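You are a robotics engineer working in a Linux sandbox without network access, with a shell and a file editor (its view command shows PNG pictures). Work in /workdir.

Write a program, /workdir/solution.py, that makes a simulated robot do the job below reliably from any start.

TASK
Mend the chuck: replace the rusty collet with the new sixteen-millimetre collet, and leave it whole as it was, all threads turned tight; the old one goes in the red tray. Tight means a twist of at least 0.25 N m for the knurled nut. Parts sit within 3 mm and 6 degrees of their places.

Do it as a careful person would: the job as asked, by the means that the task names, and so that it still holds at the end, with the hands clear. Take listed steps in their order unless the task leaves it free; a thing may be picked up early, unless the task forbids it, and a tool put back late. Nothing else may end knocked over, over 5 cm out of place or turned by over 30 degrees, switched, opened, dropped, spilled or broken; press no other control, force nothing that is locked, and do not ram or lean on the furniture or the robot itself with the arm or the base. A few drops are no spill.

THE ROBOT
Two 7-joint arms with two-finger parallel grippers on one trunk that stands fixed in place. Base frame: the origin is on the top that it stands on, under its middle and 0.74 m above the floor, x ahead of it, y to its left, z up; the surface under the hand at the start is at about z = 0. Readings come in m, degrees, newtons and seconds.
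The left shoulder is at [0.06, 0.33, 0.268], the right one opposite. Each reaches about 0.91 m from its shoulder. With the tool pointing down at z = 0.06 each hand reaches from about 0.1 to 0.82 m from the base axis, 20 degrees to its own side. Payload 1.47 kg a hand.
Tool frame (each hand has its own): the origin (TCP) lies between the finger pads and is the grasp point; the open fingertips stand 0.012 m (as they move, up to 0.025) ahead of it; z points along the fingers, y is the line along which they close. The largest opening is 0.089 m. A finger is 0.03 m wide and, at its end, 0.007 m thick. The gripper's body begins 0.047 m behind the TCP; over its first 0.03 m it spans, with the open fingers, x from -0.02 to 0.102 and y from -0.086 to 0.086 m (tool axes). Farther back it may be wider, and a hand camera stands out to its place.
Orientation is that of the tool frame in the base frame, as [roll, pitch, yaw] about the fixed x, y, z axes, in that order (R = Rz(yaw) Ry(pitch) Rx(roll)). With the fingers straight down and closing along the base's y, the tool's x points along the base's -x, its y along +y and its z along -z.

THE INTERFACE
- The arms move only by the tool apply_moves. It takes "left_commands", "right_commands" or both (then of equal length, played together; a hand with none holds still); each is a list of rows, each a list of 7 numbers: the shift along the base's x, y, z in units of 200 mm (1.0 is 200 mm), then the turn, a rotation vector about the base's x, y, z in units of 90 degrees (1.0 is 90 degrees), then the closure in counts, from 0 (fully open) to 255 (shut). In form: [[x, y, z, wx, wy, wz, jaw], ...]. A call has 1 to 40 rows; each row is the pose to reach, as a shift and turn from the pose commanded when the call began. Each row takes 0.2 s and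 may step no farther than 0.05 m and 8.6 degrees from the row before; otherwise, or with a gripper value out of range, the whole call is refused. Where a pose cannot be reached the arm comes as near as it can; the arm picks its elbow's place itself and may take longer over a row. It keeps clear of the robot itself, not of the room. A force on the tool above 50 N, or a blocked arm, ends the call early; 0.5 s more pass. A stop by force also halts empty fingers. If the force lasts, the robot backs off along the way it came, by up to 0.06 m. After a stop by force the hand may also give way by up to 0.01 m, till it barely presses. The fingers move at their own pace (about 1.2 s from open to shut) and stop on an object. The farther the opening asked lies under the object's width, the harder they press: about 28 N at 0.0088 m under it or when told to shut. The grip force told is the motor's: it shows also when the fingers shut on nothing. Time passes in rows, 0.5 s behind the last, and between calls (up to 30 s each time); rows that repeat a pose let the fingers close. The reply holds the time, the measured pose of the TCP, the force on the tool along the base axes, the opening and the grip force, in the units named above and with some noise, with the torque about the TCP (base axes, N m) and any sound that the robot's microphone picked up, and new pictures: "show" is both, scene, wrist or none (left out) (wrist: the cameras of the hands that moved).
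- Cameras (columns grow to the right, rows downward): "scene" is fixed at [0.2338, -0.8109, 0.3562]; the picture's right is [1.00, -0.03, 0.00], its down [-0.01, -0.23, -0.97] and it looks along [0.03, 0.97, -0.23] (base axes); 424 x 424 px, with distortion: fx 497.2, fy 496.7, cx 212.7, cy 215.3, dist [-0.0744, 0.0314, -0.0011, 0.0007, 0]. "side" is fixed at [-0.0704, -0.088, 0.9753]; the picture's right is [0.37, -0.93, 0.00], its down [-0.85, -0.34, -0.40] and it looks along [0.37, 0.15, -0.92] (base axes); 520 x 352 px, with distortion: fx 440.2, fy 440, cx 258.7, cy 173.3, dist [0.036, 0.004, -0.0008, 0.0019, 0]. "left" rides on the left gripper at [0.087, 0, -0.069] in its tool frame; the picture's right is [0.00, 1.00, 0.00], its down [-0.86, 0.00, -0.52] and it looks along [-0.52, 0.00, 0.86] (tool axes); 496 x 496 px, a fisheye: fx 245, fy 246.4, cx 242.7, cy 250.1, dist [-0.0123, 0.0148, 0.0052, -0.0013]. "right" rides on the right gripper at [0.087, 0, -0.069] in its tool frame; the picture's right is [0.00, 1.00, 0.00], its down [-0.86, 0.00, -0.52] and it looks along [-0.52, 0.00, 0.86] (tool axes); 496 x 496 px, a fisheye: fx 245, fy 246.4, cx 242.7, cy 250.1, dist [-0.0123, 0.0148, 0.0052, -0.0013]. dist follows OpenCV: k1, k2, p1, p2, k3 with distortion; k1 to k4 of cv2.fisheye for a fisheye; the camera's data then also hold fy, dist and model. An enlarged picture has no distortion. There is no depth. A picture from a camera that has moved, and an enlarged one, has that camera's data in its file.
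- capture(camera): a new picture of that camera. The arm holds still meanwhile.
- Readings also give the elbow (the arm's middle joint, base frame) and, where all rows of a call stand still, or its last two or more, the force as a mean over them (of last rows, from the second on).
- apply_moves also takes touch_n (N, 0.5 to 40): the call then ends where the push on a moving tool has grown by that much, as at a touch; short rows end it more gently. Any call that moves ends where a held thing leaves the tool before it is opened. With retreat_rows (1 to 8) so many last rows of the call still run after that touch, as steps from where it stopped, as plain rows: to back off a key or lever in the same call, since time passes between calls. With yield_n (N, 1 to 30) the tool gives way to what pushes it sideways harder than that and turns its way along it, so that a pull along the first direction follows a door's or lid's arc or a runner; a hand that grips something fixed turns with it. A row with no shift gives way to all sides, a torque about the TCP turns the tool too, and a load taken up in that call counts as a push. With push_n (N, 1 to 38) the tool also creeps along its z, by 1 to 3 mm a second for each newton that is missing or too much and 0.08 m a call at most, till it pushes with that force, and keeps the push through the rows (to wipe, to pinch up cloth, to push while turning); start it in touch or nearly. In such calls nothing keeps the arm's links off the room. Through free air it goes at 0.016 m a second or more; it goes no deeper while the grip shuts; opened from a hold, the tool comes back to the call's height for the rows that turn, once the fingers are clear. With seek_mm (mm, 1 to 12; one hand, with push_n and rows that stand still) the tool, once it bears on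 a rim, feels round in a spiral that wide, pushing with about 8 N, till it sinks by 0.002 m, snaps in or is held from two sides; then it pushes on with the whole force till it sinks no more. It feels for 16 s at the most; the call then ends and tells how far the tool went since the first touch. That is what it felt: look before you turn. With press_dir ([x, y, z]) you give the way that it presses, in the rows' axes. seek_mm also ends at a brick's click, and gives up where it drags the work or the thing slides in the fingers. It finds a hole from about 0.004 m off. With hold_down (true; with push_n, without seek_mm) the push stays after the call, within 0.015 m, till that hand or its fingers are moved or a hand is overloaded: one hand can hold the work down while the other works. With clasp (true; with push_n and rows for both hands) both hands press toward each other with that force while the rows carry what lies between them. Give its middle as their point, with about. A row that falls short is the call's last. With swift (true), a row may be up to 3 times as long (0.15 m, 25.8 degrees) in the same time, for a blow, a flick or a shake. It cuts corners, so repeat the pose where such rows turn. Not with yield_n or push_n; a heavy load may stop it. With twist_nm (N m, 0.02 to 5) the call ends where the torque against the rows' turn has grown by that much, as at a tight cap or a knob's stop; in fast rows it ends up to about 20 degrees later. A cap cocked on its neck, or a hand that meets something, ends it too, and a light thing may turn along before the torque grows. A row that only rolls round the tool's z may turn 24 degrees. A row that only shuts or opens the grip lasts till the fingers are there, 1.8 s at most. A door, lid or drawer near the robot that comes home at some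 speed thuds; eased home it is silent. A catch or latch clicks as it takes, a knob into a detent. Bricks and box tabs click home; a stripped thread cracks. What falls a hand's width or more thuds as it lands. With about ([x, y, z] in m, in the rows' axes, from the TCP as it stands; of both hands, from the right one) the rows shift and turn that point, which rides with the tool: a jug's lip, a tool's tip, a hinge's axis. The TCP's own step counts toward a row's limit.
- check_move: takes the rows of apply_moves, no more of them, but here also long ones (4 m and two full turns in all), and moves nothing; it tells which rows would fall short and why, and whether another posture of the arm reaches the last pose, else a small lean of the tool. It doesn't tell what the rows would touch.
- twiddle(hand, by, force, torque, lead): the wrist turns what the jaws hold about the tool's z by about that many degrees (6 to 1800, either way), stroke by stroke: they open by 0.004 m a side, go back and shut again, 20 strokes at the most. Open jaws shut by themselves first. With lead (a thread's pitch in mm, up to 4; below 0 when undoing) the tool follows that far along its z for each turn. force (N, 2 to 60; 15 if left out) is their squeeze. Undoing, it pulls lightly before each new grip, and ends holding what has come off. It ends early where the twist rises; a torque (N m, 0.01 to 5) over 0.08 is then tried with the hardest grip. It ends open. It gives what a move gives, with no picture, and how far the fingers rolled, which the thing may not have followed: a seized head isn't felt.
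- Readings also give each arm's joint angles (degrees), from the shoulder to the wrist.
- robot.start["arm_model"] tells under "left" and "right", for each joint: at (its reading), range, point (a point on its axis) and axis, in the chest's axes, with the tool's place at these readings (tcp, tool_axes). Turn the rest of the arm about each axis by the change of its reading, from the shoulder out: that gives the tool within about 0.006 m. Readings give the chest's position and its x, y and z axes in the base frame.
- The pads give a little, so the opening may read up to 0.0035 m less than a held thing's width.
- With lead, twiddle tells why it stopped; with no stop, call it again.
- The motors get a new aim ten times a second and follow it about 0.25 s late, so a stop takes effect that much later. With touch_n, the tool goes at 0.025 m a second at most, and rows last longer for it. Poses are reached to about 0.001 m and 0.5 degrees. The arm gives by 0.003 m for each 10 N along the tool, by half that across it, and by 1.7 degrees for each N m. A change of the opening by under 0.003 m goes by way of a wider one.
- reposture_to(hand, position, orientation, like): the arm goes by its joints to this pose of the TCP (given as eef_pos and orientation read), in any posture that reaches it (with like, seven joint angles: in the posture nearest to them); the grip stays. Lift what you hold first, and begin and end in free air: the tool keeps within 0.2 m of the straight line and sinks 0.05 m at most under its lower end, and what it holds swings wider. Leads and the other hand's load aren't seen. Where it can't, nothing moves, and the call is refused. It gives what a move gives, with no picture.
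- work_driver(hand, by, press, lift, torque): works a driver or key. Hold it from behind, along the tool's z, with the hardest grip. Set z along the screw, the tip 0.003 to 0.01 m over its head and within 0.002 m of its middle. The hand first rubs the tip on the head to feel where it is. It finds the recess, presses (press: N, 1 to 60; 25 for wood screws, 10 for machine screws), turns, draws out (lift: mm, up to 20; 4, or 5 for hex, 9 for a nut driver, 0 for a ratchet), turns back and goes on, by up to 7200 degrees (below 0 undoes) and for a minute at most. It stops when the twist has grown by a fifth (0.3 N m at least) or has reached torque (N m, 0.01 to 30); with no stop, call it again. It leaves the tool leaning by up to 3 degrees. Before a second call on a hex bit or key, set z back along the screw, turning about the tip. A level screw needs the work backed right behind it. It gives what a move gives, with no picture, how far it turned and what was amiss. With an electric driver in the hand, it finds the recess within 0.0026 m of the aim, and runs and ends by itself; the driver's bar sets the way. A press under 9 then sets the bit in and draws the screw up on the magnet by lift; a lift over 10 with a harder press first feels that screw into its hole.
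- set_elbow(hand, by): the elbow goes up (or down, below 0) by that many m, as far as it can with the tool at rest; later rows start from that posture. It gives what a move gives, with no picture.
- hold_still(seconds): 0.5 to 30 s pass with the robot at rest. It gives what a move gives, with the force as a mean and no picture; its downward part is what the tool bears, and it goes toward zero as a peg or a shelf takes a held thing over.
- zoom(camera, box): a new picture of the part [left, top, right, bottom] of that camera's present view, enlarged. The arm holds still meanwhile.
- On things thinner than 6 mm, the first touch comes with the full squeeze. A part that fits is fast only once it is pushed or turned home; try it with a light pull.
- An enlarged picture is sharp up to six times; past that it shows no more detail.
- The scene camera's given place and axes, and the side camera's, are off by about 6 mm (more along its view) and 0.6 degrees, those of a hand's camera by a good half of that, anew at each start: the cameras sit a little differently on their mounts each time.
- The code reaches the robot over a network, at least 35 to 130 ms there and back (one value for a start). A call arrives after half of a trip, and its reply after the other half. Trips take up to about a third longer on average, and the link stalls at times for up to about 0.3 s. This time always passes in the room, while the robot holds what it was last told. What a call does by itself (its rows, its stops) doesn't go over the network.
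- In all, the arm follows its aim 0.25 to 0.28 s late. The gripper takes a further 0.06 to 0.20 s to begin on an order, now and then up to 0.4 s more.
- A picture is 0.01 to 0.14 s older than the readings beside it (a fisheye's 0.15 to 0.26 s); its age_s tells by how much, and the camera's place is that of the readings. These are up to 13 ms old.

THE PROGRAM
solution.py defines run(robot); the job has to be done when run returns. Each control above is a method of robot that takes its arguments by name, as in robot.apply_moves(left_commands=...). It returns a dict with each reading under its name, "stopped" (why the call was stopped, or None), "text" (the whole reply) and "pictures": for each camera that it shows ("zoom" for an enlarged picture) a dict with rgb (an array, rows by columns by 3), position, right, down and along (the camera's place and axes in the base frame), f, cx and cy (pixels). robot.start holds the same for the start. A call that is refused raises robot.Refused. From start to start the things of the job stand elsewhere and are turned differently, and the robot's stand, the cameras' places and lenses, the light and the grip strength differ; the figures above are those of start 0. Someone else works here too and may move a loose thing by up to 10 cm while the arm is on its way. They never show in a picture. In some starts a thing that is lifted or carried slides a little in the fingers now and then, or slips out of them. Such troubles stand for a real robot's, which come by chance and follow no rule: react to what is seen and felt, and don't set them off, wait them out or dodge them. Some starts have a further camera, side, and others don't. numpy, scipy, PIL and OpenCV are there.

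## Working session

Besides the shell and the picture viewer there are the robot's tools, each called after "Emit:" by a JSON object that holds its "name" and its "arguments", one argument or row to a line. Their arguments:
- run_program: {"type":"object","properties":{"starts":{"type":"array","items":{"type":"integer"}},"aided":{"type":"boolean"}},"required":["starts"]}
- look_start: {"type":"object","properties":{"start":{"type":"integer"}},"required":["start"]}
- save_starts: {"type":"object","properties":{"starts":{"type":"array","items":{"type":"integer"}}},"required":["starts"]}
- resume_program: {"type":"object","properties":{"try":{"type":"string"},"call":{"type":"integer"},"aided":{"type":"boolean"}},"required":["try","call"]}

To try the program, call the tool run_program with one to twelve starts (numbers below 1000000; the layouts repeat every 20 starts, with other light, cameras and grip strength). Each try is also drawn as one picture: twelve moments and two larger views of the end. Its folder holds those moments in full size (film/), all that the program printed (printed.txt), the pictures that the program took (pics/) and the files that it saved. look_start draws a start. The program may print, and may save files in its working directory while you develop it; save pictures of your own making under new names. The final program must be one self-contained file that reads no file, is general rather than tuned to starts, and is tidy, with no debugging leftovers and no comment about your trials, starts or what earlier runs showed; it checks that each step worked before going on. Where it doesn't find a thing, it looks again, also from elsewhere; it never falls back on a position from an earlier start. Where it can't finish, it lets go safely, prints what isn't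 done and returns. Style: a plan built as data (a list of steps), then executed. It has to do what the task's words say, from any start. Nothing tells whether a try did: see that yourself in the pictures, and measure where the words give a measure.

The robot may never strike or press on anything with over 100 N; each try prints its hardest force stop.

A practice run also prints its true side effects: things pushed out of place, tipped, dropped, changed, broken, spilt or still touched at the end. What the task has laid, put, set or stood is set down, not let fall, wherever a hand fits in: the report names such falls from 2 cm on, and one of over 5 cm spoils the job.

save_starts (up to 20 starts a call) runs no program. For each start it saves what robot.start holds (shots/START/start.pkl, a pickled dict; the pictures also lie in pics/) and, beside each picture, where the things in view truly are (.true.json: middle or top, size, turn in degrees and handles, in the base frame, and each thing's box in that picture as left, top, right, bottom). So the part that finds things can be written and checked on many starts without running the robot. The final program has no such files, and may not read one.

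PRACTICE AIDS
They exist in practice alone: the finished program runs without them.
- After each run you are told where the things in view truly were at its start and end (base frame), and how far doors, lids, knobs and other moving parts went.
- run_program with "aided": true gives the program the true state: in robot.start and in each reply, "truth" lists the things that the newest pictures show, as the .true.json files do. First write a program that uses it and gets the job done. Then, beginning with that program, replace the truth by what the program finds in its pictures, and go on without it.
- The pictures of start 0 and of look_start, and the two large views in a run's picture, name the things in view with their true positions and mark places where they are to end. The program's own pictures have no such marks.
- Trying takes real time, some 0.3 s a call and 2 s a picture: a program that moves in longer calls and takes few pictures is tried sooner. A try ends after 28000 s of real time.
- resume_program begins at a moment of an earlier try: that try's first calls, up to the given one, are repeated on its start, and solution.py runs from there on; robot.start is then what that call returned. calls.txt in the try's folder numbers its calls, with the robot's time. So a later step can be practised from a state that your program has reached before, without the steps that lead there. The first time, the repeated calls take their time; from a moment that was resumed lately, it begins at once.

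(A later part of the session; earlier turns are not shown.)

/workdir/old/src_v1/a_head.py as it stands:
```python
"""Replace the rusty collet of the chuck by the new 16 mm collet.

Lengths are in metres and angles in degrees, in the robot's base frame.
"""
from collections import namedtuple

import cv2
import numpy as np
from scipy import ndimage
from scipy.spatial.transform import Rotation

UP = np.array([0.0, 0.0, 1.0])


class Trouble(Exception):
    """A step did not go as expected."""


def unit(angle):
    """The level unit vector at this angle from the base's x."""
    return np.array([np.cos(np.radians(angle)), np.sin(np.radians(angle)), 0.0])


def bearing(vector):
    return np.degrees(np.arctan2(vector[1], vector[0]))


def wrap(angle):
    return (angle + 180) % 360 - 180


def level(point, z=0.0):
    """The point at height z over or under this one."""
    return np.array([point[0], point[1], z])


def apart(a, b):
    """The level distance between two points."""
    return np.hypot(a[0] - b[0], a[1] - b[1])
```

```bash
cd /workdir && cat src/a_head.py src/b_arm.py src/c_view.py
```

```text
"""Replace the rusty collet of the chuck by the new 16 mm collet.

The job is the list of steps in PLAN, at the end of this file. Each step is carried out, checked and, if need
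be, done again. Things are found in the pictures of the hands' cameras: roughly by colour on a plan of the
table, then exactly by fitting their known outlines to enlarged pictures. A part that has slipped or been
moved is searched for and picked up however it lies.

Lengths are in metres and angles in degrees, in the robot's base frame.
"""
import math
from collections import namedtuple
from itertools import compress, product

import cv2
import numpy as np
from scipy import ndimage
from scipy.spatial.transform import Rotation

UP = np.array([0.0, 0.0, 1.0])


class Trouble(Exception):
    """A step did not go as expected."""


def unit(angle):
    """The level unit vector at this angle from the base's x."""
    return np.array([math.cos(math.radians(angle)), math.sin(math.radians(angle)), 0.0])


def bearing(vector):
    return np.degrees(np.arctan2(vector[1], vector[0]))


def tilted(tilt, heading):
    """The upright unit vector after it is tipped by the tilt towards the heading."""
    return np.sin(np.radians(tilt)) * unit(heading) + np.cos(np.radians(tilt)) * UP


def angle_between(a, b):
    return np.degrees(np.arccos(np.clip(a @ b, -1, 1)))


def wrap(angle):
    return (angle + 180) % 360 - 180


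def level(point, z=0.0):
    """The point at height z over or under this one."""
    return np.array([point[0], point[1], z])


def apart(a, b):
    """The level distance of a point, or of many, from another."""
    return np.hypot(a[..., 0] - b[0], a[..., 1] - b[1])


# ---------------------------------------------------------------- the arms

WIDEST, BACK_OFF, WRIST_BACK, ABOVE_ALL = 0.089, 0.045, 0.3, 0.38
HAND_BALLS = np.array([          # x, y, z and radius in the tool frame
    [0.087, 0.0, -0.069, 0.024], [0.055, 0.0, -0.1, 0.02],
    [0.0, 0.025, -0.1, 0.035], [0.0, -0.025, -0.1, 0.035],
    [0.0, 0.0, -0.15, 0.055], [0.0, 0.0, -0.21, 0.05], [0.0, 0.0, -0.27, 0.055]])
FINGER_BALLS = np.array([        # the same, with y counted from the pad
    [0.008, 0.004, 0.016, 0.008], [-0.008, 0.004, 0.016, 0.008],
    [0.0, 0.008, -0.008, 0.016], [0.0, 0.02, -0.045, 0.022]])
TIPS, WRIST = [0, 4], -4         # which of an arm's balls are the fingertips and the wrist


class Pose(namedtuple("Pose", "point heading lean")):
    """A pose of the tool: its camera stands out towards the heading and dips by the lean."""

    def axes(self):
        (c, s, _), (cos, sin, _) = unit(self.heading), unit(self.lean)
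        return np.array([[c * cos, s, -c * sin], [s * cos, -c, -s * sin], [-sin, 0.0, -cos]])

    def at(self, z):
        return self._replace(point=level(self.point, z))

    def shifted(self, shift):
        return self._replace(point=self.point + shift)

    def ahead(self, distance):
        """The point so far along the fingers from the TCP."""
        return self.point + distance * self.axes()[:, 2]

    def backed(self):
        """The pose from which the hand looks at a grip and goes in for it."""
        return self.shifted(BACK_OFF * tilted(self.lean / 2, self.heading))


class Link:
    """The robot with its newest readings."""

    def __init__(self, robot):
        self.robot = robot
        self.reply = dict(robot.start)
        self.knocks = 0          # how often an arm was stopped on a way that should have been free

    def call(self, control, **arguments):
        try:
            self.reply.update(getattr(self.robot, control)(**arguments))
        except self.robot.Refused as refusal:
            raise Trouble(f"{control} was refused: {refusal}")
        return self.reply


class Chain:
    """The joints of one arm."""

    def __init__(self, start, side):
        model = start["arm_model"][side]
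        chest, origin = np.array(start["chest axes"]), np.array(start["chest position"])
        self.zero = np.array(model["at"])
        self.points = np.array(model["point"]) @ chest + origin
        self.axes = np.array(model["axis"]) @ chest
        self.tcp = np.array(model["tcp"]) @ chest + origin
        self.tool = (np.array(model["tool_axes"]) @ chest).T

    def forward(self, angles):
        """For each row of joint angles the tool's place and axes, and a point on and the axis of each joint."""
        whole, shift, points, axes = np.tile(np.eye(3), (len(angles), 1, 1)), 0.0, [], []
        for angle, point, axis in zip((angles - self.zero).T, self.points, self.axes):
            points.append(whole @ point + shift)
            axes.append(whole @ axis)
            whole = whole @ Rotation.from_rotvec(np.outer(angle, axis), degrees=True).as_matrix()
            shift = points[-1] - whole @ point
        return whole @ self.tcp + shift, whole @ self.tool, np.stack(points, 1), np.stack(axes, 1)

    def inverse(self, poses, guesses):
        """Joint angles for each pose, with the third joint as in its guess; NaN where there are none."""
        places, goals = np.array([pose.point for pose in poses]), np.array([pose.axes() for pose in poses])
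        angles, free, open_rows = np.array(guesses, float), [0, 1, 3, 4, 5, 6], np.arange(len(poses))
        for _ in range(16):
            tcp, tool, points, axes = self.forward(angles[open_rows])
            turn = Rotation.from_matrix(goals[open_rows] @ tool.swapaxes(1, 2)).as_rotvec()
            error = np.hstack([places[open_rows] - tcp, 0.3 * turn])[..., None]
            slope = np.dstack([np.cross(axes, tcp[:, None] - points), 0.3 * axes])[:, free]
            step = np.degrees(np.linalg.solve(slope @ slope.swapaxes(1, 2) + 1e-4 * np.eye(6), slope @ error))[..., 0]
            angles[np.ix_(open_rows, free)] += step * 25 / np.abs(step).max(1, keepdims=True).clip(min=25)
            open_rows = open_rows[np.abs(error).max((1, 2)) > 5e-4]
            if not len(open_rows):
                break
        angles[open_rows] = np.nan
        return angles


class Arm:
    """One arm with its gripper and camera. It always works with the elbow over its column."""

    def __init__(self, link, side):
        self.link, self.side = link, side
        self.sign = 1 if side == "right" else -1
        self.chain = Chain(link.reply, side)
        self.base = level(self.chain.points[0])
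        self.opening = WIDEST

    def read(self, name):
        return np.array(self.link.reply[f"{self.side}_{name}"], float)

    def axes(self):
        return Rotation.from_euler("xyz", self.read("orientation"), degrees=True).as_matrix()

    def pose(self):
        x, y, z = self.axes().T
        return Pose(self.read("eef_pos"), bearing([-y[1], y[0]]), np.degrees(np.arctan2(-x[2], -z[2])))

    def gap(self):
        return float(self.read("finger_gap"))

    def outward(self, point):
        """The direction from the arm's column to the point."""
        return bearing(point - self.base)

    def inward(self, point):
        """The same, counted towards the other arm."""
        return self.sign * self.outward(point)

    def postures(self, poses):
        """The joint angles for each pose, and whether the arm reaches it with ease."""
        outward = np.array([self.outward(pose.point) for pose in poses])
        wrist = -self.sign * wrap([pose.heading for pose in poses] - outward)
        flat = np.array([max(-pose.lean, 0) / 60 for pose in poses])     # a flat hand needs the elbow's help
        elbow = 35 * flat * np.sin(np.radians(wrist))
        guesses = np.broadcast_arrays(self.sign * outward - elbow, 0, elbow, 130, 0, 50, wrist)
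        angles = self.chain.inverse(poses, np.transpose(guesses))
        within = (angles[:, [1, 3, 4, 5]] > (-42, 40, -100, -80)) & (angles[:, [1, 3, 4, 5]] < (100, 174, 100, 180))
        return angles, within.all(1) & (np.abs(angles[:, 6]) < 142 + 24 * flat)

    def reaches(self, poses):
        return self.postures(poses)[1]

    def elbows(self, poses):
        return self.chain.forward(np.nan_to_num(self.postures(poses)[0]))[2][:, 3]

    def balls(self, poses, openings):
        """Centres, a row for each pose, and radii of balls that fill the hand and, roughly, the forearm."""
        balls = np.vstack([FINGER_BALLS, FINGER_BALLS * [1, -1, 1, 1], HAND_BALLS])
        sides = np.repeat([0.5, -0.5, 0.0], [len(FINGER_BALLS), len(FINGER_BALLS), len(HAND_BALLS)])
        local = balls[:, :3] + np.outer(openings, sides)[..., None] * [0, 1, 0]
        centres = np.array([[pose.point] for pose in poses]) + local @ np.array([pose.axes().T for pose in poses])
        forearm = np.linspace(centres[:, -1], level(self.base, 0.56), 6, axis=1)[:, 1:4]
        return np.hstack([centres, forearm]), np.r_[balls[:, 3], [0.05] * 3]

    def between(self, start, end, stride):
        """Poses from start to end, swinging round the column."""
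        def polar(pose):
            outward = self.outward(pose.point)
            return np.array([apart(pose.point, self.base), outward, pose.point[2],
                             wrap(pose.heading - outward), pose.lean])

        a, b = polar(start), polar(end)
        reach, swing, rise, roll, lean = b - a
        length = np.linalg.norm([reach, np.radians(swing) * max(a[0], b[0]), rise])
        count = int(np.ceil(max(length / stride, np.hypot(swing + roll, lean) / 7.5, 1e-6)))
        return [Pose(self.base + r * unit(outward) + z * UP, outward + heading, lean)
                for r, outward, z, heading, lean in np.linspace(a, b, count + 1)[1:]]

    def through(self, stations, stride):
        return [pose for start, end in zip(stations, stations[1:]) for pose in self.between(start, end, stride)]

    def play(self, rows, **options):
        """Play rows of shift and rotation vector; tells why they were stopped, if so."""
        closure = 255 * (1 - self.opening / WIDEST)
        rows = [[float(v) for v in (*np.divide(shift, 0.2), *np.divide(turn, 90), closure)]
                for shift, turn in rows]
        return self.link.call("apply_moves", **{f"{self.side}_commands": rows}, **options)["stopped"]

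    def follow(self, poses, **options):
        for first in range(0, len(poses), 20):
            here, axes = self.read("eef_pos"), self.axes()
            rows = [(pose.point - here, Rotation.from_matrix(pose.axes() @ axes.T).as_rotvec(degrees=True))
                    for pose in poses[first:first + 20]]
            stopped = self.play(rows + rows[-1:], **options)
            if stopped:
                return stopped
        return None

    def move(self, *stations, stride=0.04):
        """Go through the stations in free air."""
        stopped = self.follow(self.through((self.pose(), *stations), stride))
        if stopped:
            self.link.knocks += "left the tool" not in stopped
            raise Trouble(f"the {self.side} arm was stopped: {stopped}")
        if np.linalg.norm(self.read("eef_pos") - stations[-1].point) > 0.012:
            raise Trouble(f"the {self.side} arm fell short")

    def settle(self, pose):
        """Reach a pose near by as exactly as the arm can."""
        for _ in range(2):
            if np.linalg.norm(self.read("eef_pos") - pose.point) < 0.0007:
                return
            self.move(pose, stride=0.015)

    def feel(self, shift, force):
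        """Go straight and slowly until something resists; tells whether something did."""
        shares = np.linspace(0, 1, int(np.linalg.norm(shift) / 0.004) + 2)[1:]
        return bool(self.play([(shift * share, np.zeros(3)) for share in shares], touch_n=force))

    def roll(self, angle, rise=0.0, stride=22.5, **options):
        """Turn about the upright; tells whether the twist stopped it."""
        shares = np.linspace(0, 1, int(np.ceil(abs(angle) / stride)) + 1)[1:]
        return bool(self.play([(UP * rise * share, UP * angle * share) for share in shares], **options))

    def set_fingers(self, opening):
        self.opening = opening
        self.play([(np.zeros(3), np.zeros(3))])
        return self.gap()

    def centre_elbow(self):
        """Bring the elbow back over the column if it has wandered to one side."""
        wrist = self.chain.forward(self.read("joint angles")[None])[2][0, 5]
        if abs((self.read("elbow") - self.base) @ unit(self.outward(wrist) + 90)) > 0.045:
            self.link.call("set_elbow", hand=self.side, by=0.1)

    def is_tangled(self):
        """Whether the wrist has flipped over, where it has little room to turn."""
        return abs(self.read("joint angles")[4]) > 115

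    def rise(self):
        """Go straight up to over everything on the table."""
        rise = ABOVE_ALL - self.read("eef_pos")[2]
        if rise > 0:
            self.play([(z * UP, np.zeros(3)) for z in np.linspace(0, rise, int(rise / 0.04) + 2)[1:]])

    def reposture(self, pose):
        """Swing by the joints to the easy posture for a pose high over the table."""
        self.link.call("reposture_to", hand=self.side, position=pose.point.tolist(),
                       orientation=[180.0, float(pose.lean), float(wrap(pose.heading))],
                       like=self.postures([pose])[0][0].tolist())
        if self.link.reply["stopped"]:
            raise Trouble(f"the {self.side} arm was stopped: {self.link.reply['stopped']}")


# ---------------------------------------------------------------- pictures of the parts

Part = namedtuple("Part", (
    "name",
    "profile",       # (radius, height over its middle) from the foot up
    "holes",         # radius of the hole in its foot and in its top
    "sharp",         # which of the corners from hole to hole show as edges even inside the outline
    "slits",
    "waist",         # height over its middle where it is gripped
    "lying",         # tilt of its axis when it lies on its side
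    "sure"))         # score from which a fit in a picture is trusted
NUT = Part("nut", ((0.025, -0.0135), (0.025, 0.007), (0.0211, 0.0136)), (0.02, 0.0108),
           sharp=(0, 1, 4), slits=0, waist=-0.003, lying=90, sure=0.5)
NEW_COLLET = Part("new collet", ((0.011, -0.0205), (0.012, -0.0199), (0.01615, 0.0154), (0.01285, 0.0205)),
                  (0.008, 0.008), sharp=(0, 2, 3, 4, 5), slits=6, waist=0.0154, lying=83, sure=0.8)
OLD_COLLET = NEW_COLLET._replace(name="rusty collet", sure=0.7)

# Where a part is: its middle, its axis from foot to top, and how well a picture bears that out.
Place = namedtuple("Place", "middle axis score", defaults=(UP, 1.0))

LEVEL, NO_TURN = np.eye(3)[:2], np.zeros((0, 3))     # directions and pivots for a fit


def extent(part, cosine):
    """How far a part reaches from its middle in a direction that has this cosine with its axis."""
    return max(radius * np.sqrt(max(1 - cosine ** 2, 0)) + height * cosine for radius, height in part.profile)


def span(part, cosine=0.0):
    return extent(part, cosine) + extent(part, -cosine)


def resting(part, point, axis=UP):
    """The place of a part that rests on a level surface at this point."""
    return Place(point + extent(part, -axis[2]) * UP, axis)


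def lies(place):
    return abs(place.axis[2]) < 0.9


def resting_axes(part, step=15):
    return [UP, -UP] + [tilted(part.lying, heading) for heading in range(0, 360, step)]


class View:
    """A picture of a hand camera, plain (fisheye) or enlarged (no distortion)."""

    def __init__(self, picture, shift=0.0):
        self.picture = picture
        self.position = np.array(picture["position"]) + shift
        self.axes = np.array([picture[name] for name in ("right", "down", "along")])
        self.tone = np.log(picture["rgb"].astype(np.float32) + 12)
        self.matchers = None

    def project(self, points):
        picture = self.picture
        x, y, z = np.moveaxis((points - self.position) @ self.axes.T, -1, 0)
        if picture.get("model") == "fisheye":
            off_axis = np.hypot(x, y) + 1e-9
            angle = np.arctan2(off_axis, z)
            scale = angle * np.polyval([*picture["dist"][::-1], 1], np.minimum(angle, 1.3) ** 2) / off_axis
        else:
            scale = 1 / np.maximum(z, 1e-3)
        return np.stack([picture["f"] * scale * x + picture["cx"],
                         picture.get("fy", picture["f"]) * scale * y + picture["cy"]], -1)

    def sample(self, image, points):
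        """What an image laid over the picture holds at a table of points; 0 outside."""
        return cv2.remap(image, self.project(points).astype(np.float32), None, cv2.INTER_LINEAR)

    def pixels_per_metre(self, point):
        return np.linalg.norm(self.project(point + 0.001 * self.axes[0]) - self.project(point)) / 0.001

    def in_line(self, point, z):
        """The point at height z on the line of sight through another."""
        return self.position + (point - self.position) * (z - self.position[2]) / (point[2] - self.position[2])

    def sight_frame(self, point):
        """Two steps across the line of sight to a point, and a longer one along it."""
        sight = (point - self.position) / np.linalg.norm(point - self.position)
        return np.vstack([spokes(sight, 4)[:2], 4 * sight])


def spokes(axis, count):
    """Unit vectors spread evenly round an axis."""
    first = np.cross(axis, [0.6, 0.48, 0.64])
    first /= np.linalg.norm(first)
    angles = np.arange(count) * 2 * np.pi / count
    return np.outer(np.cos(angles), first) + np.outer(np.sin(angles), np.cross(axis, first))


def corners_of(part):
    """A part's profile from the hole in its foot round to the hole in its top."""
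    return np.array([(part.holes[0], part.profile[0][1]), *part.profile, (part.holes[1], part.profile[-1][1])])


def edges_of(part, middle, axis, eye):
    """Points on a part's outline and sharp edges as seen from the eye, and the edges' directions."""
    out, corners = spokes(axis, 48), corners_of(part)
    rings = [middle + radius * out + height * axis for radius, height in corners]
    hidden = np.zeros(len(out), bool)
    points, directions, facing = [], [], [hidden]
    for low, high, (dr, dh) in zip(rings, rings[1:], np.diff(corners, axis=0)):
        facing.append(np.sum((dh * out - dr * axis) * (eye - low), axis=1) > 0)
        for limb in np.flatnonzero(facing[-1] != np.roll(facing[-1], 1)):
            for height in np.arange(0.002, dh, 0.0025):
                points.append(low[limb] + height / dh * (high[limb] - low[limb]))
                directions.append((high[limb] - low[limb]) / np.hypot(dr, dh))
    for number, (ring, below, above) in enumerate(zip(rings, facing, facing[1:] + [hidden])):
        shown = below | above if number in part.sharp else below ^ above
        points.extend(ring[shown])
        directions.extend(np.cross(axis, out[shown]))
    return np.array(points), np.array(directions)


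def slits_of(part, middle, axis, eye, turns):
    """Points along a collet's slits for so many turns about its axis, and which of them show."""
    out = spokes(axis, part.slits * turns).reshape(part.slits, turns, 3)
    corners, points, shown = corners_of(part)[2:], [], []
    for (radius, height), (dr, dh), shares in zip(corners, np.diff(corners, axis=0),
                                                  ((0.35, 0.55, 0.75, 0.92), (0.25, 0.75), (0.25, 0.75))):
        for share in shares:
            points.append(middle + (radius + share * dr) * out + (height + share * dh) * axis)
            sight = (eye - points[-1]) / np.linalg.norm(eye - middle)
            shown.append(np.sum((dh * out - dr * axis) * sight, axis=-1) > 0.1 * np.hypot(dr, dh))
    return np.vstack(points), np.vstack(shown)


class Matcher:
    """Rates how well a part's edges and slits lie on those in an enlarged picture."""

    def __init__(self, view, near, blur):
        self.position, picture = view.position, view.picture
        self.pinhole = np.array([[picture["f"], 0, picture["cx"]],
                                 [0, picture.get("fy", picture["f"]), picture["cy"]], [0, 0, 1]]) @ view.axes
        scale = view.pixels_per_metre(near)
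        sigma = np.clip(blur * scale, 1.0, 12.0)
        smooth = cv2.GaussianBlur(view.tone, (0, 0), sigma)
        dx, dy = (cv2.Sobel(smooth, -1, *order, scale=sigma / 8) for order in ((1, 0), (0, 1)))
        xx, yy, xy = (np.einsum("ijk,ijk->ij", a, b) for a, b in ((dx, dx), (dy, dy), (dx, dy)))
        self.edges = np.dstack([yy - xx, -2 * xy]) / (np.sqrt(xx + yy) + 0.03)[..., None] ** 2
        grey = cv2.GaussianBlur(view.tone.mean(2), (0, 0), max(0.7, 0.00015 * scale))
        disc = cv2.getStructuringElement(cv2.MORPH_ELLIPSE, (2 * int(min(0.0008 * scale, 12)) + 3,) * 2)
        dark = cv2.morphologyEx(grey, cv2.MORPH_BLACKHAT, disc)
        self.slits = cv2.GaussianBlur(dark ** 2 / (dark ** 2 + 0.07 ** 2), (0, 0), sigma) * max(1.0, blur / 0.0004)
        self.turns = int(0.01 / max(blur, 0.0003))

    def sample(self, image, points, shifts):
        """What an image holds at some points, in one row for each shift of them."""
        seen, moved = (np.float32(self.pinhole @ vectors.T) for vectors in (points - self.position, shifts))
        u, v, depth = moved[:, :, None] + seen[:, None]
        return cv2.remap(image, u / depth, v / depth, cv2.INTER_LINEAR).reshape(len(shifts), -1)

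    def rate_edges(self, points, directions, shifts):
        (u, v, depth), (du, dv, deeper) = self.pinhole @ (points - self.position).T, self.pinhole @ directions.T
        twice = 2 * np.arctan2(dv * depth - v * deeper, du * depth - u * deeper)
        weights = np.float32(np.c_[np.cos(twice), np.sin(twice)]).ravel() / len(points)
        return self.sample(self.edges, points, shifts) @ weights

    def rate_slits(self, points, shown, shifts):
        """How much better the best turn of the slits matches dark lines than the others do."""
        weights = (np.nonzero(shown)[1][:, None] == np.arange(self.turns)) / np.maximum(shown.sum(0), 12)
        by_turn = self.sample(self.slits, points[shown], shifts) @ np.float32(weights)
        return by_turn.max(1) - np.median(by_turn, axis=1)

    def rate(self, part, middle, axis, shifts):
        scores = self.rate_edges(*edges_of(part, middle, axis, self.position), shifts)
        if part.slits:
            points, shown = slits_of(part, middle, axis, self.position, self.turns)
            if shown.any():
                scores += self.rate_slits(points, shown, shifts)
        return scores


def lattice(directions, step, count):
    """Shifts of up to count steps either way along each of the directions."""
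    return step * np.array(list(product(range(-count, count + 1), repeat=len(directions)))) @ directions


def best_places(matcher, part, guesses, shifts):
    """Each guess moved by the shift that suits it best; the best of them first."""
    places = []
    for middle, axis, _ in guesses:
        scores = matcher.rate(part, middle, axis, shifts)
        places.append(Place(middle + shifts[scores.argmax()], axis, float(scores.max())))
    return sorted(places, key=lambda place: -place.score)


def fit_part(view, part, guesses, reach, free=LEVEL, pivots=NO_TURN):
    """The place that suits a part best, moving the guesses along the free directions and about the pivots."""
    view.matchers = view.matchers or [Matcher(view, guesses[0].middle, blur) for blur in (0.0008, 0.0004, 0.0002)]
    rough, fine, finest = view.matchers
    stages = [(matcher, lattice(free, step, 2), lattice(pivots, turn, 1)) for matcher, step, turn in (
        (rough, 0.0008, 6), (rough, 0.0005, 4), (fine, 0.0004, 2), (finest, 0.00017, 1))]
    if part.slits and len(free) == 2:        # seen roughly, a collet's slits also suit places beside it
        stages[2] = fine, lattice(free, 0.0004, 18), lattice(pivots, 2, 2)
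    fits = []
    for fit in best_places(rough, part, guesses, lattice(free, 0.0012, int(np.ceil(reach / 0.0012))))[:3]:
        for matcher, shifts, turns in stages:
            axes = Rotation.from_rotvec(turns, degrees=True).apply(fit.axis)
            fit = best_places(matcher, part, [fit._replace(axis=axis) for axis in axes], shifts)[0]
        fits.append(fit)
    return max(fits, key=lambda fit: fit.score)


def fit_freely(view, part, guess, pivots=None):
    """A fit near a guess with its distance from the camera and its tilt (about the pivots) measured too."""
    pivots = spokes(guess.axis, 4)[:2] if pivots is None else pivots
    return fit_part(view, part, [guess], 0.002, view.sight_frame(guess.middle), pivots)


def fit_resting(view, part, point, floors, reach):
    """The fit of a part that shows near a point and rests, one way or another, on one of these levels."""
    guesses = [Place(view.in_line(point, floor + extent(part, -axis[2])), axis)
               for floor in floors for axis in resting_axes(part)]
    return fit_part(view, part, guesses, reach, LEVEL, UP[None])


def fit_propped(view, part, point, floor, reach, resting_fit):
    """The fit of a part that shows near a point and may lean on something."""
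    axes = [tilted(tilt, heading) for tilt in (30, 55, 125, 150) for heading in range(0, 360, 30)]
    guesses = [Place(view.in_line(point, floor + extent(part, -axis[2])), axis) for axis in axes]
    starts = fit_part(view, part, guesses, reach), fit_freely(view, part, resting_fit)
    return max((fit_freely(view, part, start) for start in starts), key=lambda fit: fit.score)


def has_wide_bore(view, fit):
    """Whether the upper end of a collet that stands shows a bore of 16 mm rather than a narrower one."""
    matcher, out = Matcher(view, fit.middle, 0.0003), spokes(fit.axis, 48)
    top = fit.middle + extent(NEW_COLLET, 1) * fit.axis * np.sign(fit.axis[2])
    shifts = lattice(spokes(fit.axis, 4)[:2], 0.0003, 1)
    *narrow, wide = (matcher.rate_edges(top + bore / 2 * out, np.cross(fit.axis, out), shifts).max()
                     for bore in (0.004, 0.006, 0.008, 0.01, 0.012, 0.016))
    return wide > 0.5 * max(narrow)


def darkness(view, fit, white):
    """How much darker than the table the wall of a nut fitted in this picture is."""
    wall = fit.middle + 0.022 * spokes(fit.axis, 24) + np.linspace(-0.011, 0.011, 5)[:, None, None] * fit.axis
    return np.min(white - np.median(view.sample(view.tone, wall), axis=(0, 1)))


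def is_rusty(view, fit, white):
    """Whether the collet fitted in this picture is brown, rather than bright or the tray's red."""
    core = fit.middle + 0.012 * spokes(fit.axis, 24) + np.linspace(-0.018, 0.018, 5)[:, None, None] * fit.axis
    upper = core[core[..., 2] > fit.middle[2] + 0.005]
    red, green, _ = np.median(view.sample(view.tone, upper[None])[0], axis=0) - white
    return 0.12 < red - green < 0.6
```

```bash
cd /workdir && cat src/d_find.py src/e_bench.py
```

```text
# ---------------------------------------------------------------- the table from above

CELL = 0.002
GRID = np.dstack(np.mgrid[-0.1:0.76:CELL, -0.7:0.7:CELL, 0:1])       # a point for each cell of a plan
ON_TABLE = (GRID[..., 0] > 0.02) & (GRID[..., 0] < 0.7) & (np.abs(GRID[..., 1]) < 0.63)

Placed = namedtuple("Placed", "point yaw")

LEAFLET_HALF, LEAFLET_TOP, LEAFLET_SLOPE = (0.21, 0.097), 0.265, 0.53
LEAFLET_PRINT = (     # a height on the sheet, and where along it there is blue and bare paper
    (0.03, (-0.145, -0.065, 0.055, 0.155), (-0.195, -0.01, 0.025, 0.19)),
    (0.05, (-0.135, -0.05, 0.057, 0.155), (-0.19, -0.005, 0.025, 0.19)),
    (0.093, (0.07, 0.105, 0.14), (-0.17, -0.03, 0.02, 0.19)),
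    (0.125, (), (-0.15, -0.05, 0.06, 0.15)),
    (0.17, (-0.17, -0.09), (0.07,)))
TRAY_HALF, TRAY_TOP = (0.07, 0.055), 0.032


def ramp(values, low, high):
    return np.clip((values - low) / (high - low), 0, 1)


def ring_mean(plan, inner, outer):
    """For each cell, the mean over a ring round it."""
    ticks = np.arange(-round(outer / CELL), round(outer / CELL) + 1) * CELL
    radius = np.hypot(*np.meshgrid(ticks, ticks))
    kernel = ((radius >= inner) & (radius <= outer)).astype(np.float32)
    return cv2.filter2D(plan, -1, kernel / kernel.sum(), borderType=cv2.BORDER_CONSTANT)


def peaks(plan, least, spacing=0.03):
    """The places of a plan's maxima, the highest first."""
    tops = (plan == ndimage.maximum_filter(plan, int(2 * spacing / CELL))) & (plan > least)
    return list(GRID[tops][np.argsort(-plan[tops])])


def post_corners(point, radius, top):
    return np.vstack([level(point, z) + radius * spokes(UP, 12) for z in (0, top)])


def leaflet_corners(leaflet, foot=0.0):
    """The corners of the easel from this height up."""
    half_width, half_depth = LEAFLET_HALF
    section = [(half_depth, foot)] + [(LEAFLET_SLOPE * z - half_depth, z) for z in (foot, LEAFLET_TOP)]
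    return np.array([leaflet.point + along * unit(leaflet.yaw) + depth * unit(leaflet.yaw + 90) + z * UP
                     for along in (-half_width, half_width) for depth, z in section])


class Overview(View):
    """A whole fisheye picture, with its colours measured against the table's."""

    def __init__(self, picture, shift=0.0, white=None):
        super().__init__(picture, shift)
        rows, columns = np.indices(self.tone.shape[:2])
        self.open = np.float32((np.hypot(columns - picture["cx"], rows - picture["cy"]) < 255) & (rows < 350))
        self.white = np.median(self.tone[100:300, 130:360], axis=(0, 1)) if white is None else white
        red, green, blue = np.moveaxis(cv2.GaussianBlur(self.tone - self.white, (0, 0), 0.8), -1, 0)
        self.blue = ramp(blue - red, 0.2, 0.35) * ramp(-red, 0.1, 0.3)
        self.red = ramp(red - green, 0.5, 0.7) * ramp(blue - green, -0.25, -0.15)
        self.rust = ramp(red - green, 0.15, 0.3) * ramp(green - blue, 0.0, 0.08)
        self.black = ramp(-np.maximum(red, blue), 0.35, 0.7)
        grey = (red + green + blue) / 3
        steep = np.hypot(*(cv2.Sobel(grey, -1, *order, scale=1 / 8) for order in ((1, 0), (0, 1))))
        self.taken = np.maximum.reduce([cv2.morphologyEx(ramp(steep, 0.015, 0.04), cv2.MORPH_CLOSE, np.ones((5, 5))),
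                                        ramp(np.hypot(red - green, green - blue), 0.05, 0.09), self.black])

    def hide(self, corners, margin=3):
        """Leave out the part of the picture that a convex body fills."""
        lines = np.linspace(corners[:, None], corners[None], 5).reshape(-1, 3)
        outline = cv2.convexHull(np.clip(self.project(lines), -2000, 2000).astype(np.int32))
        cv2.fillConvexPoly(self.open, outline, 0)
        cv2.polylines(self.open, [outline], True, 0, 2 * margin)


def plan_of(views, quality, z, unseen=0.0):
    """A quality of the pictures as it would lie on the level z, averaged over the views."""
    seen = sum(view.sample(view.open, GRID + z * UP) for view in views)
    total = sum(view.sample(view.open * getattr(view, quality), GRID + z * UP) for view in views)
    return np.where(seen > 0.5, total / np.maximum(seen, 0.5), np.float32(unseen))


def find_leaflet(views):
    """The leaflet's easel, by the blue drawings on its sheet."""
    margin, marks = 70, []
    for z, blue, bare in LEAFLET_PRINT:
        plan = cv2.GaussianBlur(cv2.dilate(plan_of(views, "blue", z), np.ones((3, 3))), (0, 0), 2)
        plan = np.pad(plan[::2, ::2], margin)
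        depth = LEAFLET_SLOPE * z - LEAFLET_HALF[1] + 0.003
        marks += [(plan, along, depth, weight) for weight, row in ((1, blue), (-1, bare)) for along in row]
    best, found = 0.4 * sum(weight > 0 for *_, weight in marks), None
    places = GRID[::2, ::2]
    for yaw in range(-180, 180, 3):
        score = 0
        for plan, along, depth, weight in marks:
            i, j, _ = np.rint((along * unit(yaw) + depth * unit(yaw + 90)) / (2 * CELL)).astype(int) + margin
            score = score + weight * plan[i:i + places.shape[0], j:j + places.shape[1]]
        if score.max() > best:
            best, found = score.max(), Placed(places.reshape(-1, 3)[score.argmax()], yaw)
    return found


def find_chuck(views):
    """Places where a black nut stands over a blue plate, the likeliest first."""
    return peaks(ring_mean(plan_of(views, "blue", 0.012), 0.04, 0.056)
                 * ring_mean(plan_of(views, "black", 0.088), 0.0, 0.024), 0.15)


def find_tray(views):
    """The red tray, from the view that shows it whole and most nearly from above."""
    found = []
    for view in views:
        labels, count = ndimage.label(plan_of([view], "red", TRAY_TOP * 0.6) > 0.5)
        for label in np.flatnonzero(np.bincount(labels.ravel())[1:] > 0.005 / CELL ** 2) + 1:
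            middle, size, yaw = cv2.minAreaRect(GRID[labels == label][:, :2].astype(np.float32))
            misfit = np.abs(np.sort(size)[::-1] - np.multiply(TRAY_HALF, 2)).sum()
            if misfit < 0.05:
                found.append((misfit, Placed(level(middle), yaw if size[0] > size[1] else yaw + 90)))
    return min(found, key=lambda entry: entry[0])[1] if found else None


def find_blobs(views, quality, z, radius, near):
    """Places where a patch of some quality stands out from what is round it; clear ones near a point first."""
    around = ring_mean(plan_of(views, "taken", z, unseen=0.5), 2 * radius, 3.2 * radius)
    clearness = ring_mean(plan_of(views, quality, z), 0.0, radius) * (1 - 0.8 * around)
    return peaks(ON_TABLE * clearness / (1 + (np.linalg.norm(GRID - level(near), axis=-1) / 0.4) ** 2), 0.15)


def find_changes(before, view):
    """Places where a thing as small as a part has come or gone between two pictures from one pose."""
    def detail(picture):
        plan = picture.sample(picture.tone, GRID + 0.015 * UP)
        return cv2.GaussianBlur(plan, (0, 0), 1) - cv2.GaussianBlur(plan, (0, 0), 15)

    old, new, square = detail(before), detail(view), np.ones((3, 3))
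    changed = ramp(np.maximum(new - cv2.dilate(old, square), cv2.erode(old, square) - new).max(2), 0.03, 0.1)
    changed *= view.sample(view.open, GRID + 0.015 * UP)
    return peaks(ON_TABLE * (ring_mean(changed, 0.0, 0.018) - 1.5 * ring_mean(changed, 0.04, 0.06)), 0.15)

# ---------------------------------------------------------------- what stands in the way

NUT_HOME, NUT_LOOSE, COLLET_HOME = 0.083, 0.087, 0.0715         # heights of their middles on the chuck
SOCKET_RIM, COLLET_TOP, NUT_TOP = 0.078, 0.092, 0.101
PLATE_RADIUS, PLATE_TOP, TRAY_FLOOR, BLOCK_TOP, CLUTTER_TOP = 0.078, 0.01, 0.004, 0.02, 0.05
FLANGE_POST, SPINDLE_RADIUS = (0.042, 0.042), 0.026             # a post is a radius and a top
MAST_POSTS = (((0.0, 0.0), 0.045, 0.1), ((0.05, 0.0), 0.035, 0.11), ((-0.01, 0.0), 0.03, 1.0))
OWN_COLUMN, OTHER_COLUMN = (0.068, 0.35), (0.11, 0.7)
FENCE = ((0, 0.58), (90, 0.48), (135, 0.21), (180, 0.0), (270, 0.55), (315, 0.57))     # bearing and distance
FENCE_TO_WALL = 0.11                                            # at the least
ELBOW_FENCE = 0.455                                             # along y


def prism_distance(aside, above):
    """The distance from an upright prism, given how far a point is beside it and over it."""
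    return np.hypot(np.maximum(aside, 0), np.maximum(above, 0)) + np.minimum(np.maximum(aside, above), 0)


def beside_box(points, placed, half):
    along, across = ((points - placed.point) @ unit(placed.yaw + turn) for turn in (0, 90))
    return prism_distance(np.abs(along) - half[0], np.abs(across) - half[1])


def signed_distance(taken):
    return CELL * (ndimage.distance_transform_edt(~taken) - ndimage.distance_transform_edt(taken))


def cells_near(point, radius):
    return apart(GRID, point) < radius


def read_plan(plan, points):
    return ndimage.map_coordinates(plan, np.moveaxis(points - GRID[0, 0], -1, 0)[:2] / CELL, order=1, mode="nearest")


class Bench:
    """Where the things on the table were last seen."""

    def __init__(self, arms):
        self.arms = arms
        self.chuck = self.leaflet = self.tray = None
        self.taken = np.full(GRID.shape[:2], 0.5, np.float32)    # 0 bare table, 1 not, 0.5 never seen
        self.fixtures = np.zeros_like(self.taken)                # the same for what is no part of the job
        self.clutter = self.bare = np.ones_like(self.taken)      # distance from unknown things; from the unseen too

    def on_chuck(self, point):
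        return apart(point, self.chuck) < SPINDLE_RADIUS and point[2] > 0.06

    def in_tray(self, point):
        return beside_box(point, self.tray, TRAY_HALF) < -0.004 and point[2] < TRAY_TOP

    def off_leaflet(self, points):
        """How far points are outside the leaflet's easel."""
        if not self.leaflet:
            return np.ones(points.shape[:-1])
        heights, depths = points[..., 2], (points - self.leaflet.point) @ unit(self.leaflet.yaw + 90) + LEAFLET_HALF[1]
        before = (LEAFLET_SLOPE * heights - depths) / np.hypot(1, LEAFLET_SLOPE)
        return np.maximum(before, prism_distance(beside_box(points, self.leaflet, LEAFLET_HALF), heights - LEAFLET_TOP))

    def floor(self, points):
        """The highest of the levels under some points."""
        if (apart(points, self.chuck) < PLATE_RADIUS + 0.008).any():
            return PLATE_TOP
        return TRAY_FLOOR if (beside_box(points, self.tray, TRAY_HALF) < 0).any() else 0.0

    def remember(self, view):
        """Note where a picture shows bare table, and hide the big known things in it."""
        for point, radius, top in [*MAST_POSTS, *((arm.base, *OWN_COLUMN) for arm in self.arms)]:
            view.hide(post_corners(point, radius, min(top, 0.3)))
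        if self.leaflet:
            view.hide(leaflet_corners(self.leaflet), 5)
        seen = view.sample(view.open, GRID + 0.02 * UP) > 0.99
        self.taken[seen] = view.sample(view.taken, GRID + 0.02 * UP)[seen]

    def taken_but_for(self, point):
        return ndimage.median_filter(self.taken * ~cells_near(point, 0.038), 7)

    def mind_clutter(self, except_at):
        """Count what is not bare table as low clutter, but for the known things and the part at a point."""
        taken = self.taken_but_for(except_at)
        known = cells_near(self.chuck, 0.09) | (beside_box(GRID, self.tray, TRAY_HALF) < 0.025)
        self.bare = signed_distance(taken > 0.4)
        self.clutter = signed_distance((np.maximum(taken, self.fixtures) > 0.6) & ~known)

    def clearance(self, arm, centres, radii, spindle_top):
        """How far each row of balls on an arm stays from what it must not touch, and from what it should not."""
        posts = [*MAST_POSTS, (self.chuck, *FLANGE_POST), (self.chuck, SPINDLE_RADIUS, spindle_top),
                 *((other.base, *(OWN_COLUMN if other is arm else OTHER_COLUMN)) for other in self.arms)]
        heights = centres[..., 2]
        fixed = [prism_distance(apart(centres, point) - radius, heights - top) for point, radius, top in posts]
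        walls = np.abs(beside_box(centres, self.tray, TRAY_HALF) + 0.002) - 0.002
        loose = np.minimum(prism_distance(walls, heights - TRAY_TOP), self.off_leaflet(centres) - 0.008)
        brushed = loose + 0.014 * (heights < 0.045)      # fingertips may brush what gives way
        clutter = prism_distance(read_plan(self.clutter, centres), heights - CLUTTER_TOP)
        room = [limit + FENCE_TO_WALL - centres @ unit(way) for way, limit in FENCE]
        return [(np.min(things, axis=0) - radii).min(1) for things in ([*fixed, brushed], [loose, clutter, *room])]

    def bare_spots(self):
        """Points before the robot with bare table all round, the roomy ones near the chuck first."""
        points = np.array(list(product(np.arange(0.14, 0.55, 0.02), np.arange(-0.36, 0.37, 0.02), [0.0])))
        room = np.minimum.reduce([
            np.minimum(read_plan(self.bare, points), 0.085),
            apart(points, self.chuck) - PLATE_RADIUS,
            beside_box(points, self.tray, TRAY_HALF),
            self.off_leaflet(points) - 0.02])
        order = np.argsort(0.25 * apart(points, self.chuck) - room)
        return points[order[room[order] > 0.05]]


# ---------------------------------------------------------------- how to hold a part

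FINGER_TIP, FINGER_HALF, PAD = 0.0245, 0.015, 0.0153     # ahead of and beside the TCP
LEANS, DODGING_LEANS = range(-63, 36, 7), range(-28, 29, 7)
SLACK, ASIDE = 0.014, 0.01           # of the open fingers round a part; of a grip that dodges a neighbour
ALIKE = np.cos(np.radians(4))        # of two directions in which a part may be held
DETOUR = 0.06                        # the cost of setting a part down on the way


class Hold(namedtuple("Hold", "part offset slant")):
    """How a part sits between the fingers: its middle and its axis in the tool frame."""

    @classmethod
    def on(cls, part, axis, pose):
        """The hold on a part's waist; the pads turn its axis along them or across them."""
        slant = pose.axes().T @ axis
        slant = slant * ([0, 1, 0] if abs(slant[1]) > 0.7 else [1, 0, 1])
        slant /= np.linalg.norm(slant)
        return cls(part, np.array([0, 0, PAD]) - part.waist * slant * [1, 0, 1], slant)

    def gap(self):
        return span(self.part, self.slant[1])

    def fills(self, gap):
        """Whether fingers that stand so far apart can have the part between them, at its waist or its taper."""
        return -0.006 < gap - self.gap() < 0.004

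    def opening(self):
        return self.gap() + SLACK

    def place(self, pose):
        return Place(pose.point + pose.axes() @ self.offset, pose.axes() @ self.slant)

    def pose(self, like, middle):
        """The pose, turned like another, that has the part's middle at a point."""
        return like._replace(point=middle - like.axes() @ self.offset)

    def kept_over(self, floor, like, middle):
        """This hold, shifted if need be so that the fingertips stay over a floor."""
        up = like.axes()[2]
        tips = self.pose(like, middle).point[2] - FINGER_TIP * abs(up[2]) - FINGER_HALF * abs(up[0])
        return self._replace(offset=self.offset - max(floor + 0.0012 - tips, 0) * up)


# One way of holding a part at a place, with the level that the fingertips must stay over.
Stance = namedtuple("Stance", "cost pose hold place floor")
Move = namedtuple("Move", "cost arm grip goal")


class Planner:
    """Chooses arms, grips and places to set a part down. Costs stand for tight room and strain."""

    def __init__(self, bench):
        self.bench = bench
        self.failed = []         # poses of grips that did not take

    def tightness(self, arm, stances):
        """For each stance how tight the room is round it and on its way in; infinite where there is none."""
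        poses, clearance = [stance.pose for stance in stances], self.bench.clearance
        tops = np.array([[0.0 if self.bench.on_chuck(stance.place.middle) else NUT_TOP] for stance in stances])
        centres, radii = arm.balls(poses, [stance.hold.opening() for stance in stances])
        firm, soft = clearance(arm, centres, radii, tops)
        firm_back, soft_back = clearance(arm, *arm.balls([pose.backed() for pose in poses], WIDEST), tops)
        free = (firm > -0.003) & (firm_back > 0.004)
        for way, limit in FENCE:         # walls may stand beyond it
            out = centres @ unit(way)
            free &= out[:, WRIST] < np.maximum(limit, out[:, TIPS].mean(1) + 0.02)
        lacks = 0.02 - np.minimum(firm, firm_back), 0.015 - np.minimum(soft, soft_back)
        return np.where(free, np.maximum(lacks, 0).sum(0), np.inf)

    def ways_to_hold(self, arm, part, place, dodge):
        """All stances at a place, on the part's waist or dodging beside it, with the cost of their strain."""
        middle, axis = place.middle, place.axis
        outward, reach = arm.outward(middle), apart(middle, arm.base)
        support = SOCKET_RIM if part.slits and self.bench.on_chuck(middle) else middle[2] - extent(part, -axis[2])
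        headings = bearing(axis) + np.arange(0, 360, 90) if lies(place) else outward + np.arange(-135, 136, 15)
        for heading in headings if reach < 0.7 else ():
            across = unit(heading + 90)
            if 0.45 < abs(axis @ across) < 0.95:
                continue
            fingers = middle + np.outer((-0.5, 0.5), across) * (span(part, axis @ across) + SLACK)
            floor = max(support, self.bench.floor(fingers))
            failed = [old.ahead(PAD) for old in self.failed if abs(wrap(2 * (old.heading - heading))) < 50]
            asides = -ASIDE, ASIDE, 1.6 * part.waist * axis @ unit(heading)
            for lean, aside in product(DODGING_LEANS, asides) if dodge else product(LEANS, [0.0]):
                pose = Pose(middle, heading, lean)
                plain = Hold.on(part, axis, pose)
                hold = plain._replace(offset=plain.offset + aside * unit(heading) @ pose.axes())
                hold = hold.kept_over(floor, pose, middle)
                pose = hold.pose(pose, middle)
                doubt = sum(0.1 * np.exp(-(apart(pose.ahead(PAD), old) / 0.012) ** 2) for old in failed)
                strain = (4e-5 * abs(wrap(heading - outward)) + 4e-4 * abs(lean) + 0.1 * max(reach - 0.5, 0)
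                          + 0.5 * np.linalg.norm(hold.offset - plain.offset) + 0.006 * abs(hold.slant[1]))
                if pose.ahead(-WRIST_BACK)[1] > max(abs(arm.base[1]), middle[1] + WRIST_BACK / 2):
                    strain += 2 * DETOUR     # a wrist swung out to the left throws the elbow towards the fence
                yield Stance(strain + doubt, pose, hold, place, floor)

    def stances(self, arm, part, places, slant=None, dodge=False):
        """For each place and slant the best stance that an arm reaches clear of things; the best first."""
        stances = [stance for place in places for stance in self.ways_to_hold(arm, part, place, dodge)
                   if slant is None or stance.hold.slant @ slant > ALIKE]
        if stances:
            stances = [stance._replace(cost=stance.cost + tight)
                       for stance, tight in zip(stances, self.tightness(arm, stances)) if tight < np.inf]
        if stances:
            poses, backed = zip(*((stance.pose, stance.pose.backed()) for stance in stances))
            elbows = arm.elbows([pose.at(0.16) for pose in backed])
            stances = compress(stances, arm.reaches(poses) & arm.reaches(backed) & (elbows[:, 1] < ELBOW_FENCE))
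        best = {}
        for stance in sorted(stances, key=lambda stance: stance.cost):
            best.setdefault((id(stance.place), *stance.hold.slant.round(2)), stance)
        return list(best.values())

    def spare_places(self, part, axes, count, spacing):
        """Places on bare table, spread apart, that are easy for the arms."""
        points = []
        for point in self.bench.bare_spots():
            if (all(apart(point, arm.base) > 0.22 for arm in self.bench.arms)
                    and all(apart(point, other) > spacing for other in points)):
                points.append(point)
        return [resting(part, point, axis) for point in points[:count] for axis in axes]

    def next_move(self, part, start, goals, arm_at_work):
        """The first move of the best way to one of the goals, by places on the table if need be; else None."""
        def stances_at(places, dodge=False):
            return {arm: self.stances(arm, part, places, dodge=dodge) for arm in self.bench.arms}

        grips, puts = stances_at([start]), stances_at(goals)
        moves = moves_between(grips, puts)
        if not any(move.cost < DETOUR for move in moves):
            places = self.spare_places(part, resting_axes(part, 45), 6, 0.1)
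            stops, dodges = stances_at(places), stances_at([start] if lies(start) else [], dodge=True)
            for _ in range(3):
                onward, puts = puts, {arm: [] for arm in stops}
                for place in places:
                    here = {arm: [stance for stance in stops[arm] if stance.place is place] for arm in stops}
                    rest = min((move.cost for move in moves_between(here, onward)), default=None)
                    for arm in here if rest is not None else ():
                        puts[arm] += [stance._replace(cost=stance.cost + DETOUR + rest) for stance in here[arm]]
                lying = {arm: [stance for stance in puts[arm] if lies(stance.place)] for arm in puts}
                moves += moves_between(grips, puts) + moves_between(dodges, lying)
        return min(moves, key=lambda move: move.cost - 0.008 * (move.arm is arm_at_work), default=None)


def moves_between(grips, puts):
    """For each arm the best pair of a grip and a stance for setting down that hold the part alike."""
    moves = []
    for arm in (arm for arm in grips if grips[arm] and puts[arm]):
        costs, slants = ([np.array([read(stance) for stance in stances[arm]]) for stances in (grips, puts)]
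                         for read in (lambda stance: stance.cost, lambda stance: stance.hold.slant))
        table = np.where(slants[0] @ slants[1].T > ALIKE, np.add.outer(*costs), np.inf)
        if table.min() < np.inf:
            first, second = np.unravel_index(table.argmin(), table.shape)
            grip, put = grips[arm][first], puts[arm][second]
            hold = grip.hold.kept_over(put.floor, put.pose, put.place.middle)
            grip = grip._replace(hold=hold, pose=hold.pose(grip.pose, grip.place.middle))
            moves.append(Move(table.min(), arm, grip, put.place))
    return moves
```

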